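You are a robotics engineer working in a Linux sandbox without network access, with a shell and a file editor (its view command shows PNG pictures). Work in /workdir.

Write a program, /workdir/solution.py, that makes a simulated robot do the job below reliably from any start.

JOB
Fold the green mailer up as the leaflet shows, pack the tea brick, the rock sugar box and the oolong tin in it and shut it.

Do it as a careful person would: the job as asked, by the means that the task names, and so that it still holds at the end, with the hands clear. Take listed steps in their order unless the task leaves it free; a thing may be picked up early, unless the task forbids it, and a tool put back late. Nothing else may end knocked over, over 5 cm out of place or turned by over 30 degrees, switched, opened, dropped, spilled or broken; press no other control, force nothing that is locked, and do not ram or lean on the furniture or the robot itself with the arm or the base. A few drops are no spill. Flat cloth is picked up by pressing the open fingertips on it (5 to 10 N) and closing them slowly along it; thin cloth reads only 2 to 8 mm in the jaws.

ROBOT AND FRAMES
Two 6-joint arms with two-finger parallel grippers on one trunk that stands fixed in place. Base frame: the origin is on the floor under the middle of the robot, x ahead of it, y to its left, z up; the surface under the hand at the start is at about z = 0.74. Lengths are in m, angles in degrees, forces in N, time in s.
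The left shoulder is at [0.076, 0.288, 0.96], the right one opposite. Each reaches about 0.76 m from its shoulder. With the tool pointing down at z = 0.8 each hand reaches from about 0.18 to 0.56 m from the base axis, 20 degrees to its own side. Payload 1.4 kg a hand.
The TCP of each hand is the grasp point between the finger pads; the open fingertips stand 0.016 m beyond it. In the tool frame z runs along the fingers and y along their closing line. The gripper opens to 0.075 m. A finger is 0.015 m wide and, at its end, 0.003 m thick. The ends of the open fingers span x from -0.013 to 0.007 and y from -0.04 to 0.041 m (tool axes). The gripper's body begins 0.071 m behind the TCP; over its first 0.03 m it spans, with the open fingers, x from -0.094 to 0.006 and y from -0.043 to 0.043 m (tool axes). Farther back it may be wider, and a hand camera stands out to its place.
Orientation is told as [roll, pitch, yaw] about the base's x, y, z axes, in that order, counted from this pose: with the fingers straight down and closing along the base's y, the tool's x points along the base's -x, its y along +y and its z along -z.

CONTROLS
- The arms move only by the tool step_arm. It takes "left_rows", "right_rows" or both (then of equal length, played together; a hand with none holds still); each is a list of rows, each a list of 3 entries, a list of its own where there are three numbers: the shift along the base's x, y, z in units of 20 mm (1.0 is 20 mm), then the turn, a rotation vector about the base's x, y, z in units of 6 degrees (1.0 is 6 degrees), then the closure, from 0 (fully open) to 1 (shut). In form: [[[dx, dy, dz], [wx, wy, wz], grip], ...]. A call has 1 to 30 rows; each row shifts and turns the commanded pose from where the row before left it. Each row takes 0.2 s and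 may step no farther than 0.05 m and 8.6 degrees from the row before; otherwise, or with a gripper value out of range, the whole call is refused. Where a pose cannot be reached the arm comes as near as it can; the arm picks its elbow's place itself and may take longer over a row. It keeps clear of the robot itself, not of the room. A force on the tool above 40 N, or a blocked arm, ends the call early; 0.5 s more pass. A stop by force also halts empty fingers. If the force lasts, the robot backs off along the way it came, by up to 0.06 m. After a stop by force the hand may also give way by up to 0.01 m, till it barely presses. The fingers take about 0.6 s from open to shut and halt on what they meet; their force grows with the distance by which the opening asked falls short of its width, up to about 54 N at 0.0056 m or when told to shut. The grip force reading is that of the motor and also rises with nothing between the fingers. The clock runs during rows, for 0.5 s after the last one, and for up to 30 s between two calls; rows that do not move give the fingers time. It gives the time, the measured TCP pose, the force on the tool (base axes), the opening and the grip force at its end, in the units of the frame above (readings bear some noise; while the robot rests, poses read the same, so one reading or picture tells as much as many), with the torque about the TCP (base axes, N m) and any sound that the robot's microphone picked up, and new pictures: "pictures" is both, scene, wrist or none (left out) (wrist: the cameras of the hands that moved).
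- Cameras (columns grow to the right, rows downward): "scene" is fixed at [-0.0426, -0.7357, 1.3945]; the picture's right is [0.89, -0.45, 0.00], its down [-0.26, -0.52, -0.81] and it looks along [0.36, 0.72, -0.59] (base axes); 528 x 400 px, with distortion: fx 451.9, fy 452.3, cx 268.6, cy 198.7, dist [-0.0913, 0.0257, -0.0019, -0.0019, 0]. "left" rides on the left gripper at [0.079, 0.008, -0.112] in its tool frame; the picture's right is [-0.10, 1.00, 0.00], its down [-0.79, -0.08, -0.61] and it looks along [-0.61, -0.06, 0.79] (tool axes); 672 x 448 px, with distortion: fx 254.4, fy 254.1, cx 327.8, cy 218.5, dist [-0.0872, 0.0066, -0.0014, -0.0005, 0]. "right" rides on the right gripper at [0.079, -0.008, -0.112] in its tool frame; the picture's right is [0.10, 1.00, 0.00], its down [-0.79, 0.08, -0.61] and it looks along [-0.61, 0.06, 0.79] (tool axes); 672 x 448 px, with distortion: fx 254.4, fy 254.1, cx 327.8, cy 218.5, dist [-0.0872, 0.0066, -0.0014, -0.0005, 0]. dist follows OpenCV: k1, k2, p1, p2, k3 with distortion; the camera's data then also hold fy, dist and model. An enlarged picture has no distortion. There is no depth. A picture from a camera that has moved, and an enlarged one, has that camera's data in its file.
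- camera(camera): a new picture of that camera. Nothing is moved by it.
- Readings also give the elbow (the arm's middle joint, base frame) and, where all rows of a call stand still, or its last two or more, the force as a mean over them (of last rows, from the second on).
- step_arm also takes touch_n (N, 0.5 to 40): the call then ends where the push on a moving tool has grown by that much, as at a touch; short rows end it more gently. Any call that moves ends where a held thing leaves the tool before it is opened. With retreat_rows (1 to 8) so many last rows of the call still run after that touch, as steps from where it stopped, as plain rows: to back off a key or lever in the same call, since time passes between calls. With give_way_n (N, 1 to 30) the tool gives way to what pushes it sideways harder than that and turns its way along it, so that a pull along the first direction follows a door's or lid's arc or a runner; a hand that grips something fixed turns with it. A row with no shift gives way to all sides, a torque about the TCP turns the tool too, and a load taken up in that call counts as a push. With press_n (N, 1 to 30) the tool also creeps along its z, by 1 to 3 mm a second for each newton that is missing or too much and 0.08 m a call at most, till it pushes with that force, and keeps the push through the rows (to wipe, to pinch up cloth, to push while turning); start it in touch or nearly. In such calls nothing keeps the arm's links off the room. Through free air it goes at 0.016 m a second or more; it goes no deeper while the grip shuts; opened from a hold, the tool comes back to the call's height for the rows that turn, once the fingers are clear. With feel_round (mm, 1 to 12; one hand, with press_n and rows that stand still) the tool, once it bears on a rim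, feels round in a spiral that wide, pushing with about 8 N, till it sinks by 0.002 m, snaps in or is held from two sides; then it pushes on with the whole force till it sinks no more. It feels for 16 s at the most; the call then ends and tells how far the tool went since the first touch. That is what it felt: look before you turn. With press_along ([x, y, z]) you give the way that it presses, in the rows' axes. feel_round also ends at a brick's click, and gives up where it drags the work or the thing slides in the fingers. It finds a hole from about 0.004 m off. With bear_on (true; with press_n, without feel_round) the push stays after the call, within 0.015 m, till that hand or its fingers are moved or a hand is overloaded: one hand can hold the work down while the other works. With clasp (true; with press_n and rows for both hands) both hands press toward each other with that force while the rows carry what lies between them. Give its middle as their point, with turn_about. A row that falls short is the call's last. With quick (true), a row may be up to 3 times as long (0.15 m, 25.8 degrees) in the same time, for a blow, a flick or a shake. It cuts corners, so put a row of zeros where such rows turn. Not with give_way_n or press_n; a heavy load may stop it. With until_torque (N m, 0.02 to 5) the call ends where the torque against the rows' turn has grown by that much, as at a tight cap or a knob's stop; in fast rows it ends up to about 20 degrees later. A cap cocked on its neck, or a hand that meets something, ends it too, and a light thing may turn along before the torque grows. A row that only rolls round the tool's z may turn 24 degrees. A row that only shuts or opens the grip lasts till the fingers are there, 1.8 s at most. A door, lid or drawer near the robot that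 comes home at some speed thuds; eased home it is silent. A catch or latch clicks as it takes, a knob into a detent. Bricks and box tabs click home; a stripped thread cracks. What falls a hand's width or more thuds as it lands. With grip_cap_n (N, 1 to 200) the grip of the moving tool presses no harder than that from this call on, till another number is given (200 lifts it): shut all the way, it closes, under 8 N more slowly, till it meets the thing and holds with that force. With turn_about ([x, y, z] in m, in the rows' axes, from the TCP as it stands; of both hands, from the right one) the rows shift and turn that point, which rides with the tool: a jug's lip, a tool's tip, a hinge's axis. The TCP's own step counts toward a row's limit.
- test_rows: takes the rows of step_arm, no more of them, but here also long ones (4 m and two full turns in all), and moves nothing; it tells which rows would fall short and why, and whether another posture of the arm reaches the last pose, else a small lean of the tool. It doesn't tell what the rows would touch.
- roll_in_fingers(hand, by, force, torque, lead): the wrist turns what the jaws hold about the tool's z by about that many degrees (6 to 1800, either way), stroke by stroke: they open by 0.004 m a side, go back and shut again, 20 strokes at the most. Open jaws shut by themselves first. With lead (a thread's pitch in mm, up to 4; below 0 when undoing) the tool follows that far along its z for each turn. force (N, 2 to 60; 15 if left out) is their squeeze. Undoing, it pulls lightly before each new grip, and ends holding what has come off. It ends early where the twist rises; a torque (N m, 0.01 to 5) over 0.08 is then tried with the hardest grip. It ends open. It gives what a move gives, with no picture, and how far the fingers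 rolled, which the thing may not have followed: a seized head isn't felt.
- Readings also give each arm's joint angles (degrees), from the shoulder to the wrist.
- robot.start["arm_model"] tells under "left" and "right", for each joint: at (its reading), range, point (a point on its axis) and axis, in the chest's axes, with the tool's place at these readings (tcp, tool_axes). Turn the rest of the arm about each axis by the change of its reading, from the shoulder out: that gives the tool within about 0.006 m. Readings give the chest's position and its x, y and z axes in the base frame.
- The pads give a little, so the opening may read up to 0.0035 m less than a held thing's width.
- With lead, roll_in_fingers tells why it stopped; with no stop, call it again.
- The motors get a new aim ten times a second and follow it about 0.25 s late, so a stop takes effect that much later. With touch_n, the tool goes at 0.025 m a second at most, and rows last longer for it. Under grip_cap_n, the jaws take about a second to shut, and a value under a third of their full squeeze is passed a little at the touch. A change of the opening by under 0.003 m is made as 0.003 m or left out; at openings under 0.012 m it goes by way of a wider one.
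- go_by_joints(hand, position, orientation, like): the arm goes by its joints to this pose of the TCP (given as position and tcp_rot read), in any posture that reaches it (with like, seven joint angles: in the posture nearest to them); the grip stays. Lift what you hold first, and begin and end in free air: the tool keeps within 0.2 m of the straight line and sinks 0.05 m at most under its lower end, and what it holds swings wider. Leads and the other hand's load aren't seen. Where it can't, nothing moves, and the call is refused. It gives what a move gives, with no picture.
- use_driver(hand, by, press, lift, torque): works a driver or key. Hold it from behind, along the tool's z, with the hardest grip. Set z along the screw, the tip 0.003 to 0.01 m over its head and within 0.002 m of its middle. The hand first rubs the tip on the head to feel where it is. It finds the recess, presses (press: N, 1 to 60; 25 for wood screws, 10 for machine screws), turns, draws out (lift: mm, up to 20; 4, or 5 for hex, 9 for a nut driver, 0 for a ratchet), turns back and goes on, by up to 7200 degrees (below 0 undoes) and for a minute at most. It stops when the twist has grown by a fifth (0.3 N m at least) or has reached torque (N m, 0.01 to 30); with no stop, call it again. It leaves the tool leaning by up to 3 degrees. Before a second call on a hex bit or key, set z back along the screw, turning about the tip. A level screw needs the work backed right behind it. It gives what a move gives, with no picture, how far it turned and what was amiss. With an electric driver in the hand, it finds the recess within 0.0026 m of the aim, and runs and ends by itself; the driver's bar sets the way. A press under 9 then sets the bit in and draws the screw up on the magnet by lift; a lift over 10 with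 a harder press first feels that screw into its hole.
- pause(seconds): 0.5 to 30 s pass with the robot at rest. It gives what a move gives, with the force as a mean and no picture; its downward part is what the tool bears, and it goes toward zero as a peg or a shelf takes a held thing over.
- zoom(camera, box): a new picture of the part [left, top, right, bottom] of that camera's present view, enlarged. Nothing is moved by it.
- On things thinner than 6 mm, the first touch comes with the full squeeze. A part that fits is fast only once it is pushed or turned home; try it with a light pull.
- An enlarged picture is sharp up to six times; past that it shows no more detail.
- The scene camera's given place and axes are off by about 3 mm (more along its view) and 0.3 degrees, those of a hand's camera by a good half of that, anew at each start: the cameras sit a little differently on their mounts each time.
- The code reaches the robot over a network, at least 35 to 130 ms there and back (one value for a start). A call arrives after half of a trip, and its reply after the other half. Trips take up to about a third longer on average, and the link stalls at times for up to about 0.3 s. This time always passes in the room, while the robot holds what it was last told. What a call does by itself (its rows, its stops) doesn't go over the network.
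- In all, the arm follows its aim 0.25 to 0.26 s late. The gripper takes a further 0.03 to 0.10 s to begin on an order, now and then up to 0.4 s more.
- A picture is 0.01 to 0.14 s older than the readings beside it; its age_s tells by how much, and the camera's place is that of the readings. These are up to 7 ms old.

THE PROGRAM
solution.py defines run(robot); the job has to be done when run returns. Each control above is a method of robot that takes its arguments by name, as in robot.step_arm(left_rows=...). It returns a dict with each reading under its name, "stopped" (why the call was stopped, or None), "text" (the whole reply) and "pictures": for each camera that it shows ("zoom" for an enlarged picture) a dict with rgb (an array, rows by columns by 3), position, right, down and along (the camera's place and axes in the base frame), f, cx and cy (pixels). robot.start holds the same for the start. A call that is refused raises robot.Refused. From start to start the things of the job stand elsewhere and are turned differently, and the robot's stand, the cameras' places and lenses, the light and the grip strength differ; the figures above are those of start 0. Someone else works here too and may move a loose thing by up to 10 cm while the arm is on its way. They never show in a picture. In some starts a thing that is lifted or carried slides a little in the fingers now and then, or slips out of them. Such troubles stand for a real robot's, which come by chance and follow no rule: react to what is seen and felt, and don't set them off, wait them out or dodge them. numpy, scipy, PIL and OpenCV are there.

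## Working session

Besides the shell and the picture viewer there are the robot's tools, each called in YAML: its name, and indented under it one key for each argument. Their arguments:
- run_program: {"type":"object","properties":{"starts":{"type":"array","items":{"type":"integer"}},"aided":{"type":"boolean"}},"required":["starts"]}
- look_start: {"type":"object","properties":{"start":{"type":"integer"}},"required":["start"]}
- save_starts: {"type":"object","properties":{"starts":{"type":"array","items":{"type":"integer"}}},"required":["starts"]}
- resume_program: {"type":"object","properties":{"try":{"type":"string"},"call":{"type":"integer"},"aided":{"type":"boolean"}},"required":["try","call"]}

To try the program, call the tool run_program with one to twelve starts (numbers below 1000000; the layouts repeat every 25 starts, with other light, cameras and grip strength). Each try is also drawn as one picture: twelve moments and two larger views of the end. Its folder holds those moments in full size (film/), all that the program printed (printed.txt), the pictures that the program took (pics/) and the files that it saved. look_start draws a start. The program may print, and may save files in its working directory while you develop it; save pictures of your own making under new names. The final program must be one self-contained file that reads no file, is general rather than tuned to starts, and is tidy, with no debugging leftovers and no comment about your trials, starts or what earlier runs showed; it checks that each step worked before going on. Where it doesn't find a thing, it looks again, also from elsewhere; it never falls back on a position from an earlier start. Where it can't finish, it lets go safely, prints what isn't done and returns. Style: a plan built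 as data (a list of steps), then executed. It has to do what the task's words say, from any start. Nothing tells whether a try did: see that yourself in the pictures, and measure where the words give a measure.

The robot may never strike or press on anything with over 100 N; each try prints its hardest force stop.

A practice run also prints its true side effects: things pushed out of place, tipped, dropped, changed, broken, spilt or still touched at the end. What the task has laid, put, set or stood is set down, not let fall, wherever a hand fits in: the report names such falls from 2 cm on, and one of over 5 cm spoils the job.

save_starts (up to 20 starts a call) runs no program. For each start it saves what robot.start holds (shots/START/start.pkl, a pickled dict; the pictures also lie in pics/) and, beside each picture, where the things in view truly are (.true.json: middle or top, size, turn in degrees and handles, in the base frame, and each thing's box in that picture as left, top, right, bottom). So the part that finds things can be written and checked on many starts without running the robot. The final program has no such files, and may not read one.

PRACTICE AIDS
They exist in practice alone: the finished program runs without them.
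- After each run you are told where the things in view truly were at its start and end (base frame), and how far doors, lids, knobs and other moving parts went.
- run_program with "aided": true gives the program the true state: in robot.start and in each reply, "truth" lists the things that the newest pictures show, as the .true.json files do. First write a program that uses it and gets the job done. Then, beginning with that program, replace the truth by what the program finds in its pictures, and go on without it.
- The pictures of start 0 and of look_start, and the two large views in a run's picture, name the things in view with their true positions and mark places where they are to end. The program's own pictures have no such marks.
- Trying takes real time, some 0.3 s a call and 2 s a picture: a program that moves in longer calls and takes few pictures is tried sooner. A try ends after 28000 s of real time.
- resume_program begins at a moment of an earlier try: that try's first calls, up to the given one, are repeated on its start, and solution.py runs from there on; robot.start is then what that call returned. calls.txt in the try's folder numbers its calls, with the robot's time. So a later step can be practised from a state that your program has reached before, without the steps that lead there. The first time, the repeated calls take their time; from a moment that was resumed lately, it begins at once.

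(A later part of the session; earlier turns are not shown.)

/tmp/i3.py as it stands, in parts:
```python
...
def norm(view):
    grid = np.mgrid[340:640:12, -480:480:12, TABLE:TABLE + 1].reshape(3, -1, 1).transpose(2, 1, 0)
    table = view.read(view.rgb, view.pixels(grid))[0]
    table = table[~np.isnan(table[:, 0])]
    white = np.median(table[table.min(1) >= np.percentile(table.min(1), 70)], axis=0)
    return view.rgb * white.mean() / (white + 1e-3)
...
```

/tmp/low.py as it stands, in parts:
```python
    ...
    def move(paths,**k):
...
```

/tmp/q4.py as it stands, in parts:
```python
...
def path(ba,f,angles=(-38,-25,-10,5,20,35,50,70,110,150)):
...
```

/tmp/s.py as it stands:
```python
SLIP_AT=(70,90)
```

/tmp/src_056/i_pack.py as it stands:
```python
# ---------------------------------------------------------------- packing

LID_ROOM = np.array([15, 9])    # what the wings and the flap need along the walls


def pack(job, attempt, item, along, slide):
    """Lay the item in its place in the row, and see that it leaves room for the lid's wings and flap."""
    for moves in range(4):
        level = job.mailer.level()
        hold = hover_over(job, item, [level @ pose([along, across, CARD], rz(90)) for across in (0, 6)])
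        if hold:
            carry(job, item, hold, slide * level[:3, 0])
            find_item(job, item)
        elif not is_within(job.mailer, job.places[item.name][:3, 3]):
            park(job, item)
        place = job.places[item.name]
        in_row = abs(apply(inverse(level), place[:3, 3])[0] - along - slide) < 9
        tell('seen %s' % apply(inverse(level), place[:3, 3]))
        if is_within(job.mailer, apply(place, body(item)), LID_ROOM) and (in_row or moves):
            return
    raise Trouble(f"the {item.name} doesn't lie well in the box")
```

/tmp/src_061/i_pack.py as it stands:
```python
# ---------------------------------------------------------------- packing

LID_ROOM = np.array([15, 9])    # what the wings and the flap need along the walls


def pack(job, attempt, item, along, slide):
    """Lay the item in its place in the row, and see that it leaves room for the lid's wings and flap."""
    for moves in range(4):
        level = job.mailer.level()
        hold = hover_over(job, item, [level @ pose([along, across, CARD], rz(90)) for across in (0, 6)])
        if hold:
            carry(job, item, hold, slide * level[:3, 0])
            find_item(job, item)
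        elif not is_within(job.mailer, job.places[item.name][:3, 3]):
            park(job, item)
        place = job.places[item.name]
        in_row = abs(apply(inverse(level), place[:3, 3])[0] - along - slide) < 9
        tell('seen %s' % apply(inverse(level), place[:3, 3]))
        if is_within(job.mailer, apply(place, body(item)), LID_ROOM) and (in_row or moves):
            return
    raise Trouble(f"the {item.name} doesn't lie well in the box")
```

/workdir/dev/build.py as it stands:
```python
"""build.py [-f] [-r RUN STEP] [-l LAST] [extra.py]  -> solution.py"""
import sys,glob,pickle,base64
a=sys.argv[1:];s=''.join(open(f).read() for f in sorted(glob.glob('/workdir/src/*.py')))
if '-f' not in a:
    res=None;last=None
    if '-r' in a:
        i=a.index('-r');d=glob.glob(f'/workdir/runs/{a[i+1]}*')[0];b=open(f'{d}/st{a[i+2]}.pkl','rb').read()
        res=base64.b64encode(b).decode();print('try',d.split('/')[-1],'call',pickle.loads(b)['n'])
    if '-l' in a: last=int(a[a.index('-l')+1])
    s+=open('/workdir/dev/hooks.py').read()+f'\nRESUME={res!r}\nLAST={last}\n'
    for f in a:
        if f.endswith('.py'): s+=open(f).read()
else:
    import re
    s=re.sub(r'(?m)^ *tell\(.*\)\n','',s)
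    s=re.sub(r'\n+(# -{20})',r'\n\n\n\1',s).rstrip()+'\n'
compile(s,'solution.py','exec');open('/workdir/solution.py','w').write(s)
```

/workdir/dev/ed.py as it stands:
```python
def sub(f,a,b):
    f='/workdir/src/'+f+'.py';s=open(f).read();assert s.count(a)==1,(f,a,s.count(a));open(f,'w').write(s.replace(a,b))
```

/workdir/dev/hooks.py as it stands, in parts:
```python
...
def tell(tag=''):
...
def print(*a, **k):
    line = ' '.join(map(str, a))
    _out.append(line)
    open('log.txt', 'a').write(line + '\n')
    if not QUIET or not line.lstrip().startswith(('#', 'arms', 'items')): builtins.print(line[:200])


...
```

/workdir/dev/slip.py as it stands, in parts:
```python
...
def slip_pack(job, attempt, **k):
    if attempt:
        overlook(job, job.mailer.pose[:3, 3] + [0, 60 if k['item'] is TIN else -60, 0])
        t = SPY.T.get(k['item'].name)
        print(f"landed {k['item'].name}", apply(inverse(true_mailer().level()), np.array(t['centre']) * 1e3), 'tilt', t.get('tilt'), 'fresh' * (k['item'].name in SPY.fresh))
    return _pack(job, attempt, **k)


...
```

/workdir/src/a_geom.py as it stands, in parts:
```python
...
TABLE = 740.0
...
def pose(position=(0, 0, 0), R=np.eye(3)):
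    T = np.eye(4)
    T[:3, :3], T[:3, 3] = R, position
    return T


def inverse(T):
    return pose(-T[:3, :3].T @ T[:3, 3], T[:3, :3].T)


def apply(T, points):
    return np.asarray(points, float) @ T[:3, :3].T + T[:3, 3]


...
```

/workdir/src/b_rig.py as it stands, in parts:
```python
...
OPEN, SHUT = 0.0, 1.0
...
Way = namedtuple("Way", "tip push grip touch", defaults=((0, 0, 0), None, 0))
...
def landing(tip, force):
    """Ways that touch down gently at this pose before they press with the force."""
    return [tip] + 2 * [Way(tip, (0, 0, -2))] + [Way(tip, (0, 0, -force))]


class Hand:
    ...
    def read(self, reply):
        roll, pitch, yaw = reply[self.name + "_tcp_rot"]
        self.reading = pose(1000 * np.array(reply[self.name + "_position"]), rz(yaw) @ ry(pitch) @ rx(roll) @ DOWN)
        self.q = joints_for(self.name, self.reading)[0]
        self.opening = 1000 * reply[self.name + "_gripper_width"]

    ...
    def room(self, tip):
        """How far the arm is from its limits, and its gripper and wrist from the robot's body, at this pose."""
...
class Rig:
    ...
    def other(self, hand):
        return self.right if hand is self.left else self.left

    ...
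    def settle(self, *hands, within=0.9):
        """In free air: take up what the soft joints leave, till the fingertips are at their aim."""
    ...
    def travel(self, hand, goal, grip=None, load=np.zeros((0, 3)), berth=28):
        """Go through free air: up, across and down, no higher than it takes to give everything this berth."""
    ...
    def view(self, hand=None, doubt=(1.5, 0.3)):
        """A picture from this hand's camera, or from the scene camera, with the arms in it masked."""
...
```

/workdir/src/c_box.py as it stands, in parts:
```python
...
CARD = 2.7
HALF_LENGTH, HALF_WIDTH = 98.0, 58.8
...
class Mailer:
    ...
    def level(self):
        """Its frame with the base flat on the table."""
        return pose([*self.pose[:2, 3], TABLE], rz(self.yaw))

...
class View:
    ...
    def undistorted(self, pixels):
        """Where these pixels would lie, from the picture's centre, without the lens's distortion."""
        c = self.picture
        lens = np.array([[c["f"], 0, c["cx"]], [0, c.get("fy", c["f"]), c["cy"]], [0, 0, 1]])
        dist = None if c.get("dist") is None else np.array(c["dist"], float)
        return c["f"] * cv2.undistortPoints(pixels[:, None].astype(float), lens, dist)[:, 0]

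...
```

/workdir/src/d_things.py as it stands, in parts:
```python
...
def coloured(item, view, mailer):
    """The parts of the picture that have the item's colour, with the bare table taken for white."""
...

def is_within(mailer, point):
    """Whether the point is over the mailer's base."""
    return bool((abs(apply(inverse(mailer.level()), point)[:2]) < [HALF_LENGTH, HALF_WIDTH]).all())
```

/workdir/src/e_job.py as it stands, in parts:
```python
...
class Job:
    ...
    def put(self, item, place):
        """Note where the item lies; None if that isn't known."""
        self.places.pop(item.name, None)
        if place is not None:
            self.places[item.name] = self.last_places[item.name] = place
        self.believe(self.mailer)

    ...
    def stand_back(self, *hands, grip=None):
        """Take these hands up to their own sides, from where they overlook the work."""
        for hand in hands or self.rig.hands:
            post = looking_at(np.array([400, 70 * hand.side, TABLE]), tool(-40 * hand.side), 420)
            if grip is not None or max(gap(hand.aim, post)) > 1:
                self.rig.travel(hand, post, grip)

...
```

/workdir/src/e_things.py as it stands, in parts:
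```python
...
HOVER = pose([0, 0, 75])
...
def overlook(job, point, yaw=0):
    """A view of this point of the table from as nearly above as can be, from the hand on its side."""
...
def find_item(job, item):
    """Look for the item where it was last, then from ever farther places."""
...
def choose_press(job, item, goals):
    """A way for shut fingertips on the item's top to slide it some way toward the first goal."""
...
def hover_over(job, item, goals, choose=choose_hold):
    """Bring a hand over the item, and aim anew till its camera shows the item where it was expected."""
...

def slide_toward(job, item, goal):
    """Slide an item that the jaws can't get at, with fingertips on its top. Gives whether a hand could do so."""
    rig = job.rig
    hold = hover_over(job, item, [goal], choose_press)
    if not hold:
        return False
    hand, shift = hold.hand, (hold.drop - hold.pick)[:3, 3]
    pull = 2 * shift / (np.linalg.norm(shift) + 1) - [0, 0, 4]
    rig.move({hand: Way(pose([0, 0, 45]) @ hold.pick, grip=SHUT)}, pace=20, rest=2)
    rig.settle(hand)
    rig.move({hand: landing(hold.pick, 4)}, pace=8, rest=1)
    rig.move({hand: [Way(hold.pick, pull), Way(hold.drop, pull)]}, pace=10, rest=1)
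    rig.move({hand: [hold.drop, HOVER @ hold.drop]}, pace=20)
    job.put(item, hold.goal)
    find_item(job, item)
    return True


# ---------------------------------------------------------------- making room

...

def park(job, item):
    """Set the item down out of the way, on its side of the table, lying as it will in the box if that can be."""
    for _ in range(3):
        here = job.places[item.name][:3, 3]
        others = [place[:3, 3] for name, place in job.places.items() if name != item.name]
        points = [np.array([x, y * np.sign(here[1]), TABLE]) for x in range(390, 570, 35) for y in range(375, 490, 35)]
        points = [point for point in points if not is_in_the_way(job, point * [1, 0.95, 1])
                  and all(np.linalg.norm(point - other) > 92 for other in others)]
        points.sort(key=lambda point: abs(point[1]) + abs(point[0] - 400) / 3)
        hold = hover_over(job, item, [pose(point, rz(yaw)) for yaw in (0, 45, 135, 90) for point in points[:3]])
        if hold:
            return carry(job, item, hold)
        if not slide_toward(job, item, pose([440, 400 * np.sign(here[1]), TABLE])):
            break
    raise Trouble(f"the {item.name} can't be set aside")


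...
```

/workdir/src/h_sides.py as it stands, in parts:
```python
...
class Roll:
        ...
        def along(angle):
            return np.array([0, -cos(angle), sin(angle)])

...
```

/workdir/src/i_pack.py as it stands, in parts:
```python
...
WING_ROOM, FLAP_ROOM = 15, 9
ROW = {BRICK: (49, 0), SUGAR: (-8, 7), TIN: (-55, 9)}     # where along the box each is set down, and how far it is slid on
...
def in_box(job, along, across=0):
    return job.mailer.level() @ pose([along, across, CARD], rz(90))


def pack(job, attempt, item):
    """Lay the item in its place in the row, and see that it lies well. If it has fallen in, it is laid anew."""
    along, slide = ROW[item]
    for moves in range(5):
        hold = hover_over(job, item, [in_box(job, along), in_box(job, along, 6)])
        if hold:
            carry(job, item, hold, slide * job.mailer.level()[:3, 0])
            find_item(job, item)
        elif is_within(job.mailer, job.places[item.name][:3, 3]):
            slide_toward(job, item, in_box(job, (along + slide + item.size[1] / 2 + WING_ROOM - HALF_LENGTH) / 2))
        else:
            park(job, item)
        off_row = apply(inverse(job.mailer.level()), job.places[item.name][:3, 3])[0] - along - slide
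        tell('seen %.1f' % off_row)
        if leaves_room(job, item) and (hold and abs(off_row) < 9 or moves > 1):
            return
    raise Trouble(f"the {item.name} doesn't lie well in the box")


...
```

```bash
cd /workdir; python3 - <<'E'
import sys; sys.path.insert(0,'dev')
from ed import sub
s=open('src/e_things.py').read()
a=s.index('def slide_toward'); b=s.index('# ---------------------------------------------------------------- making room')
s=s[:a]+'''def stroke(rig, hold):
    """Press the shut fingertips on what lies under them, and draw it along."""
    hand, shift = hold.hand, (hold.drop - hold.pick)[:3, 3]
    pull = 2 * shift / (np.linalg.norm(shift) + 1) - [0, 0, 4]
    rig.move({hand: Way(pose([0, 0, 48]) @ hold.pick, grip=SHUT)}, pace=20, rest=2)
    rig.settle(hand)
    rig.move({hand: landing(hold.pick, 4)}, pace=8, rest=1)
    rig.move({hand: [Way(hold.pick, pull), Way(hold.drop, pull)]}, pace=10, rest=1)
    rig.move({hand: [hold.drop, HOVER @ hold.drop]}, pace=20)


def slide_toward(job, item, goal):
    """Slide an item that the jaws can't get at. Gives whether a hand could do so."""
    hold = hover_over(job, item, [goal], choose_press)
    if hold:
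        stroke(job.rig, hold)
        job.put(item, hold.goal)
        find_item(job, item)
    return bool(hold)


'''+s[b:]
s=s.replace('''        if not slide_toward(job, item, pose([440, 400 * np.sign(here[1]), TABLE])):
''','''        if not slide_toward(job, item, open_table(here)):
''').replace('''def park(job, item):''','''def open_table(point):
    """The middle of a hand's reach, on this point's side."""
    return pose([440, 400 * np.sign(point[1]), TABLE])


def park(job, item):''')
open('src/e_things.py','w').write(s)
sub('d_things','''def is_within(mailer, point):''','''def spot_patch(item, view, mailer, near):
    """The middle of the largest patch of the item's colour about this point, whatever its outline; or None."""
    _, _, stats, middles = cv2.connectedComponentsWithStats(coloured(item, view, mailer))
    rays = np.c_[view.undistorted(middles), np.full(len(middles), view.picture["f"])] @ view.pose[:3, :3].T
    pixel = (TABLE + 30 - view.pose[2, 3]) / rays[:, 2].clip(max=-1)
    points, areas = view.pose[:3, 3] + rays * pixel[:, None], stats[:, cv2.CC_STAT_AREA] * pixel ** 2
    likely = (500 < areas) & (areas < 7000) & (np.linalg.norm((points - near)[:, :2], axis=1) < 150)
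    return points[np.argmax(areas * likely)] if likely.any() else None


def is_within(mailer, point):''')
sub('i_pack','''def pack(job, attempt, item):
''','''def free_part(job, item):
    """The middle of that part of the box which the items before this one leave free."""
    return in_box(job, (sum(ROW[item]) + item.size[1] / 2 + WING_ROOM - HALF_LENGTH) / 2)


def lay_flat(job, item):
    """An item that fell may stand on edge, lean on a wall or lie on another: stroke it toward free room."""
    point = job.last_places[item.name][:3, 3]
    for yaw in (0, 90, 0):
        seen = spot_patch(item, overlook(job, point, yaw), job.mailer, point)
        point = point if seen is None else seen
    if seen is None:
        return
    away = ((free_part(job, item) if is_within(job.mailer, point) else open_table(point))[:3, 3] - point) * [1, 1, 0]
    start = np.array([*point[:2], TABLE + CARD]) - 10 * away / np.linalg.norm(away)
    job.put(item, pose(start))
    hold = choose_press(job, item, [pose(start + away * (1 + 45 / np.linalg.norm(away)))])
    tell('patch %s %s' % (apply(inverse(job.mailer.level()), point), bool(hold)))
    if hold:
        job.stand_back(job.rig.other(hold.hand))
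        job.rig.travel(hold.hand, HOVER @ hold.pick, SHUT)
        stroke(job.rig, hold)
        job.put(item, hold.goal)
    job.put(item, None)


def pack(job, attempt, item):
''')
sub('i_pack','''    along, slide = ROW[item]
    for moves''','''    along, slide = ROW[item]
    if attempt > 1:
        lay_flat(job, item)
    for moves''')
sub('i_pack','in_box(job, (along + slide + item.size[1] / 2 + WING_ROOM - HALF_LENGTH) / 2))\n        else','free_part(job, item))\n        else')
s=open('dev/slip.py').read()
s=s.replace("tries=5","tries=7").replace('''        print(f"landed''','''        print(f"{'' if k['item'].name in SPY.fresh else '#'}landed''')
open('dev/slip.py','w').write(s)
E
python3 dev/build.py -f; python3 dev/unused.py; python3 dev/build.py -r 078_start107 19 -l 23 dev/slip.py /tmp/s.py
```

```text
unused def run
undefined set()
lines 2200 longest 130 0
try 078_start107 call 449
```

resume_program:
  try: "078_start107"
  call: 449
  aided: true

```text
start 107: the program ran to its end; ended at 2066 s after 436 calls; force stops 0; side effects: tea brick was let fall 4 cm into its place; picture: runs/084_start107/film.png
truly, at the start (base frame, m): green mailer middle [0.363, 0.063, 0.741], turned -88.0 degrees; tea brick middle [0.432, -0.21, 0.749], turned -64.0 degrees; green mailer inside top [0.367, 0.063, 0.743], turned -88.0 degrees; rock sugar box middle [0.558, -0.197, 0.75], turned 8.0 degrees; oolong tin middle [0.446, 0.309, 0.75], turned -52.0 degrees; green mailer right inner wall middle [0.371, -0.128, 0.741], turned to 0.0 degrees (shut 90.0, open 0.0); green mailer front wall middle [0.275, 0.06, 0.741], turned to 0.0 degrees (shut 90.0, open 0.0); green mailer right wall top middle [0.369, -0.096, 0.741], turned to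 0.0 degrees (shut 90.0, open 0.0); green mailer left front ear middle [0.271, 0.18, 0.741], turned to -0.0 degrees (shut 90.0, open 0.0); green mailer left outer wall middle [0.357, 0.191, 0.741], turned to -0.0 degrees (shut 90.0, open 0.0); green mailer right outer wall middle [0.368, -0.064, 0.741], turned to -0.0 degrees (shut 90.0, open 0.0); green mailer left wall top middle [0.356, 0.223, 0.741], turned to 0.0 degrees (shut 90.0, open 0.0); green mailer right front ear middle [0.281, -0.061, 0.741], turned to -0.0 degrees (shut 90.0, open 0.0); green mailer left inner wall middle [0.354, 0.255, 0.741], turned to 0.0 degrees (shut 90.0, open 0.0); green mailer left back ear middle [0.444, 0.188, 0.741], turned to 0.0 degrees (shut 90.0, open 0.0); green mailer back wall middle [0.451, 0.067, 0.741], turned to -0.0 degrees (shut 90.0, open 0.0)
truly, at the end (base frame, m): green mailer middle [0.458, -0.028, 0.741], turned -98.0 degrees; tea brick middle [0.441, -0.108, 0.765], turned -8.0 degrees; green mailer inside top [0.462, -0.029, 0.743], turned -98.0 degrees; rock sugar box middle [0.511, -0.374, 0.75], turned 0.0 degrees; oolong tin middle [0.407, 0.371, 0.75], turned -149.0 degrees; green mailer right lid wing middle [0.503, -0.144, 0.858], turned to 0.1 degrees (shut 90.0, open 0.0); green mailer right wall top middle [0.445, -0.123, 0.799], turned to 91.4 degrees (shut 90.0, open 0.0); green mailer right outer wall middle [0.445, -0.126, 0.771], turned to 89.6 degrees (shut 90.0, open 0.0); green mailer right inner wall middle [0.446, -0.119, 0.771], turned to 89.0 degrees (shut 90.0, open 0.0); green mailer right back ear middle [0.478, -0.127, 0.769], turned to 89.5 degrees (shut 90.0, open 0.0); green mailer tuck flap middle [0.519, -0.037, 0.94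], turned to -0.0 degrees (shut 90.0, open 0.0); green mailer lid middle [0.518, -0.036, 0.857], turned to -0.2 degrees (shut 90.0, open 0.0); green mailer front wall middle [0.4, -0.02, 0.77], turned to 90.1 degrees (shut 90.0, open 0.0); green mailer back wall middle [0.517, -0.036, 0.771], turned to 89.5 degrees (shut 90.0, open 0.0); green mailer left lid wing middle [0.532, 0.071, 0.858], turned to 0.0 degrees (shut 90.0, open 0.0); green mailer left wall top middle [0.471, 0.066, 0.799], turned to 92.9 degrees (shut 90.0, open 0.0)
truly, parts that move: green mailer right inner wall turns from 90 (shut) to 0 (open) degrees: 0 at the start, 0 to 89 on the way, 89 at the end; green mailer front wall turns from 90 (shut) to 0 (open) degrees: 0 at the start, 0 to 90.1 on the way, 90.1 at the end; green mailer right wall top turns from 90 (shut) to 0 (open) degrees: 0 at the start, 0 to 92.3 on the way, 91.4 at the end; green mailer left front ear turns from 90 (shut) to 0 (open) degrees: -0 at the start, -0 to 89.5 on the way, 89.5 at the end; green mailer left outer wall turns from 90 (shut) to 0 (open) degrees: -0 at the start, -0 to 89.5 on the way, 89.5 at the end; green mailer right outer wall turns from 90 (shut) to 0 (open) degrees: -0 at the start, -0 to 89.6 on the way, 89.6 at the end; green mailer left wall top turns from 90 (shut) to 0 (open) degrees: 0 at the start, 0 to 92.9 on the way, 92.9 at the end; green mailer right front ear turns from 90 (shut) to 0 (open) degrees: -0 at the start, -0 to 89.5 on the way, 89.5 at the end
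pack the tea brick: the arm stopped: emulated: the held thing left the tool
landed tea brick [74.1 -7.7 25. ] tilt 90 fresh
pack the tea brick: the tea brick isn't in the jaws
landed tea brick [75. -6. 25.] tilt 90 fresh
pack the tea brick: the tea brick isn't in the jaws
landed tea brick [79. -2. 25.] tilt 90 fresh
pack the tea brick: the tea brick isn't in the jaws
landed tea brick [81.  -3.4 25. ] tilt 90 fresh
pack the tea brick: the tea brick isn't in the jaws
landed tea brick [81.6 -5.7 25. ] tilt 90 fresh
pack the tea brick: the tea brick isn't to be seen
landed tea brick [81.6 -5.7 25. ] tilt 90 fresh
pack the tea brick: the tea brick isn't to be seen
FAILED at 19 pack the tea brick
END fr=90 ba=90 LFE=90 LBE=90 LW=90 LT=93 LI=86 RFE=90 RBE=90 RW=90 RT=91 RI=89
```

```bash
cd /workdir; grep -v "^landed\|^pack" runs/084_start107/log.txt | cut -c1-130 | sed -n 3,45p
```

```text
#464 SLIP tea brick at [ 80.6  -8.8 118.9]
#473 look s479 m0.28 d [-17.   -0.2] 0.5 
#508 gripped 57.0 of 45 [ 3.7 -4.  39.2] T@444,-6,-90
#518 look s500 m0.24 d [-17.1   2.1] 0.0 
#528 patch [75.3 -5.  30. ] False T@444,-6,-90
#604 gripped 57.0 of 45 [ 4.1 -3.6 38.7] T@445,-7,-90
#614 look s511 m0.24 d [-17.    2.2] 0.5 
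#624 patch [79.5 -2.6 30. ] False T@445,-7,-90
#699 gripped 27.3 of 45 [-1.   0.4 -1.8] T@445,-17,-89 RI=88
#709 look s523 m0.23 d [-16.5   1.9] -0.4 
#719 patch [81.1 -3.4 30. ] False T@445,-17,-89
#760 gripped 27.0 of 45 [-0.   0.8 -2.7] T@458,-28,-98
#770 look s481 m0.26 d [-15.5   1.9] 0.2 
#779 DRIFT right [ 0.8 -0.8 -7. ] 0.8 [0. 0. 0.] [0.4, 0.1, 0.3]
#780 patch [80.7 -6.9 30. ] False T@458,-28,-98
#830 look s493 m0.24 d [-15.3   0.2] 0.1 
#840 patch [79.7 -7.3 30. ] False T@458,-28,-98
#885 [19] pack the tea brick (19s) @443,-28,-98 | T@458,-28,-98
   items  brick[81.6 -5.7 25. ]y-90t90
FAILED at 19 pack the tea brick
END fr=90 ba=90 LFE=90 LBE=90 LW=90 LT=93 LI=86 RFE=90 RBE=90 RW=90 RT=91 RI=89
```

```bash
cd /workdir; ls; ls backup; wc -l src/*.py
```

```text
backup
dev
log.txt
pics
runs
shots
solution.py
src
start0
view
solution_079.py
src_078
src_079
   149 src/a_geom.py
   295 src/b_rig.py
   283 src/c_box.py
    91 src/d_look.py
   105 src/d_things.py
   119 src/e_job.py
   257 src/e_things.py
    73 src/f_lay.py
   182 src/g_walls.py
   323 src/h_sides.py
    71 src/i_pack.py
   220 src/j_close.py
    65 src/z_plan.py
  2233 total
```

```bash
cd /workdir; cat src/i_pack.py; cat src/z_plan.py
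```

```text
# ---------------------------------------------------------------- packing

WING_ROOM, FLAP_ROOM = 15, 9
ROW = {BRICK: (49, 0), SUGAR: (-8, 7), TIN: (-55, 9)}     # where along the box each is set down, and how far it is slid on


def leaves_room(job, item):
    """Whether the item lies in the box, clear of the sides for the lid's wings and of the front for its flap."""
    place = job.places[item.name]
    x, y, _ = apply(inverse(job.mailer.level()) @ place, body(item)).T
    return is_within(job.mailer, place[:3, 3]) and abs(x).max() < HALF_LENGTH - WING_ROOM and y.min() > FLAP_ROOM - HALF_WIDTH


def in_box(job, along, across=0):
    return job.mailer.level() @ pose([along, across, CARD], rz(90))


def free_part(job, item):
    """The middle of that part of the box which the items before this one leave free."""
    return in_box(job, (sum(ROW[item]) + item.size[1] / 2 + WING_ROOM - HALF_LENGTH) / 2)


def lay_flat(job, item):
    """An item that fell may stand on edge, lean on a wall or lie on another: stroke it toward free room."""
    point = job.last_places[item.name][:3, 3]
    for yaw in (0, 90, 0):
        seen = spot_patch(item, overlook(job, point, yaw), job.mailer, point)
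        point = point if seen is None else seen
    if seen is None:
        return
    away = ((free_part(job, item) if is_within(job.mailer, point) else open_table(point))[:3, 3] - point) * [1, 1, 0]
    start = np.array([*point[:2], TABLE + CARD]) - 10 * away / np.linalg.norm(away)
    job.put(item, pose(start))
    hold = choose_press(job, item, [pose(start + away * (1 + 45 / np.linalg.norm(away)))])
    tell('patch %s %s' % (apply(inverse(job.mailer.level()), point), bool(hold)))
    if hold:
        job.stand_back(job.rig.other(hold.hand))
        job.rig.travel(hold.hand, HOVER @ hold.pick, SHUT)
        stroke(job.rig, hold)
        job.put(item, hold.goal)
    job.put(item, None)


def pack(job, attempt, item):
    """Lay the item in its place in the row, and see that it lies well. If it has fallen in, it is laid anew."""
    along, slide = ROW[item]
    if attempt > 1:
        lay_flat(job, item)
    for moves in range(5):
        hold = hover_over(job, item, [in_box(job, along), in_box(job, along, 6)])
        if hold:
            carry(job, item, hold, slide * job.mailer.level()[:3, 0])
            find_item(job, item)
        elif is_within(job.mailer, job.places[item.name][:3, 3]):
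            slide_toward(job, item, free_part(job, item))
        else:
            park(job, item)
        off_row = apply(inverse(job.mailer.level()), job.places[item.name][:3, 3])[0] - along - slide
        tell('seen %.1f' % off_row)
        if leaves_room(job, item) and (hold and abs(off_row) < 9 or moves > 1):
            return
    raise Trouble(f"the {item.name} doesn't lie well in the box")


def check_row(job, attempt):
    """Look whether laying one item has pushed another into the lid's way, and put that right."""
    for item in job.notice(overlook(job, job.mailer.pose[:3, 3])):
        if not is_within(job.mailer, job.places[item.name][:3, 3]):
            pack(job, attempt, item)
        elif not leaves_room(job, item):
            slide_toward(job, item, in_box(job, sum(ROW[item])))
# ---------------------------------------------------------------- the plan

# unsure and states tell Job.look what a step that went wrong may have left behind
Step = namedtuple("Step", "what action settings unsure states tries", defaults=({}, {}, ({},), 3))
CARRYING_TRIES = 9     # a thing that has slipped or been moved is simply taken again

# roll, pitch and yaw of the tool, the camera's distance, and how far beyond the blank's middle it looks
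FIRST_LOOKS = [(5, -15, 0, 380, 0), (10, 12, 0, 260, -60), (48, 0, 0, 340, -20), (-12, -20, -35, 290, 50),
               (25, 0, 65, 290, 0), (30, -10, -70, 280, 0)]
SECOND_LOOKS = [(50, -12, 0, 220, -40), (55, 0, 0, 300, 40), (20, -12, 0, 200, 20), (-25, -15, 0, 240, -60),
                (0, -32, 0, 260, 80), (0, 5, 0, 210, -60), (15, -15, 80, 240, 0), (15, -5, -80, 240, 0)]
WALLS = {"front": (0, 100), "back": (0, 100)}

PLAN = [
    Step("find the flat mailer", find_blank, unsure=None),
    Step("gauge the arms", gauge_arms, dict(postures=FIRST_LOOKS), None),
    Step("set aside what is in the way", make_room, tries=CARRYING_TRIES),
    Step("lay the blank straight", lay_blank),
    Step("gauge the arms at the work spot", gauge_arms, dict(postures=SECOND_LOOKS), None),
    Step("start the front crease", pinch_front, {}, {"front": (0, 45)}),
    Step("start the back crease", tilt_base, {}, WALLS),
    Step("stand the back wall up", stand_wall, dict(wall="back", peak=147, least=66), WALLS),
    Step("stand the front wall up", stand_wall, dict(wall="front", peak=164, least=76), WALLS),
    Step("turn the front to the robot", face_robot, {}, WALLS),
    *[Step(f"fold the {side} {end} ear in", fold_ear, dict(side=side, end=end), {f"{side} {end} ear": (-40, 105), end: (55, 100)})
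      for side in HANDS for end in ("back", "front")],
    Step("draw the back wall upright", raise_back, {}, STANDING),
    Step("set the box straight", face_robot),
    *[Step(f"roll the {side} side wall over till it clicks", lock_side, dict(side=side), *chain_doubts(side))
      for side in HANDS[::-1]],
    Step("set the box straight again", face_robot),
    *[Step(f"pack the {item.name}", pack, dict(item=item), tries=CARRYING_TRIES) for item in ITEMS],
    Step("see that all three leave room for the lid", check_row, tries=CARRYING_TRIES),
    Step("tuck the lid's wings in", tuck_wings, {}, {"lid": (-15, 90), **dict.fromkeys(WINGS, (-10, 92))},
         [{"lid": lid, **dict.fromkeys(WINGS, wing)} for lid, wing in ((0, 0), (15, 50), (65, 88))]),
    Step("bend the flap", bend_flap, {}, LID_FREE),
    Step("tuck the flap in", tuck_flap, {}, LID_FREE,
         [{"lid": 65, "flap": 25}, {"lid": 62, "flap": 65}, {"lid": 90, "flap": 90}]),
    Step("press the lid home", press_lid, {}, LID_FREE),
]


def perform(job, step):
    """Carry a step out. After trouble: let go, see how things stand, and try again."""
    for attempt in range(step.tries):
        try:
            if attempt and step.unsure is not None:
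                job.stand_back()
                job.look(step.unsure, shift=20, states=step.states)
            step.action(job, attempt, **step.settings)
            return True
        except (Trouble, job.rig.robot.Refused, ValueError, cv2.error) as trouble:
            print(f"{step.what}: {trouble}")
            with suppress(Trouble):
                job.let_go()
    return False


def run(robot):
    job = Job(robot)
    for k, step in enumerate(PLAN):
        if not perform(job, step):
            print("Not done:", "; ".join(later.what for later in PLAN[k:]))
            return
    print("The mailer is packed and shut.")
```

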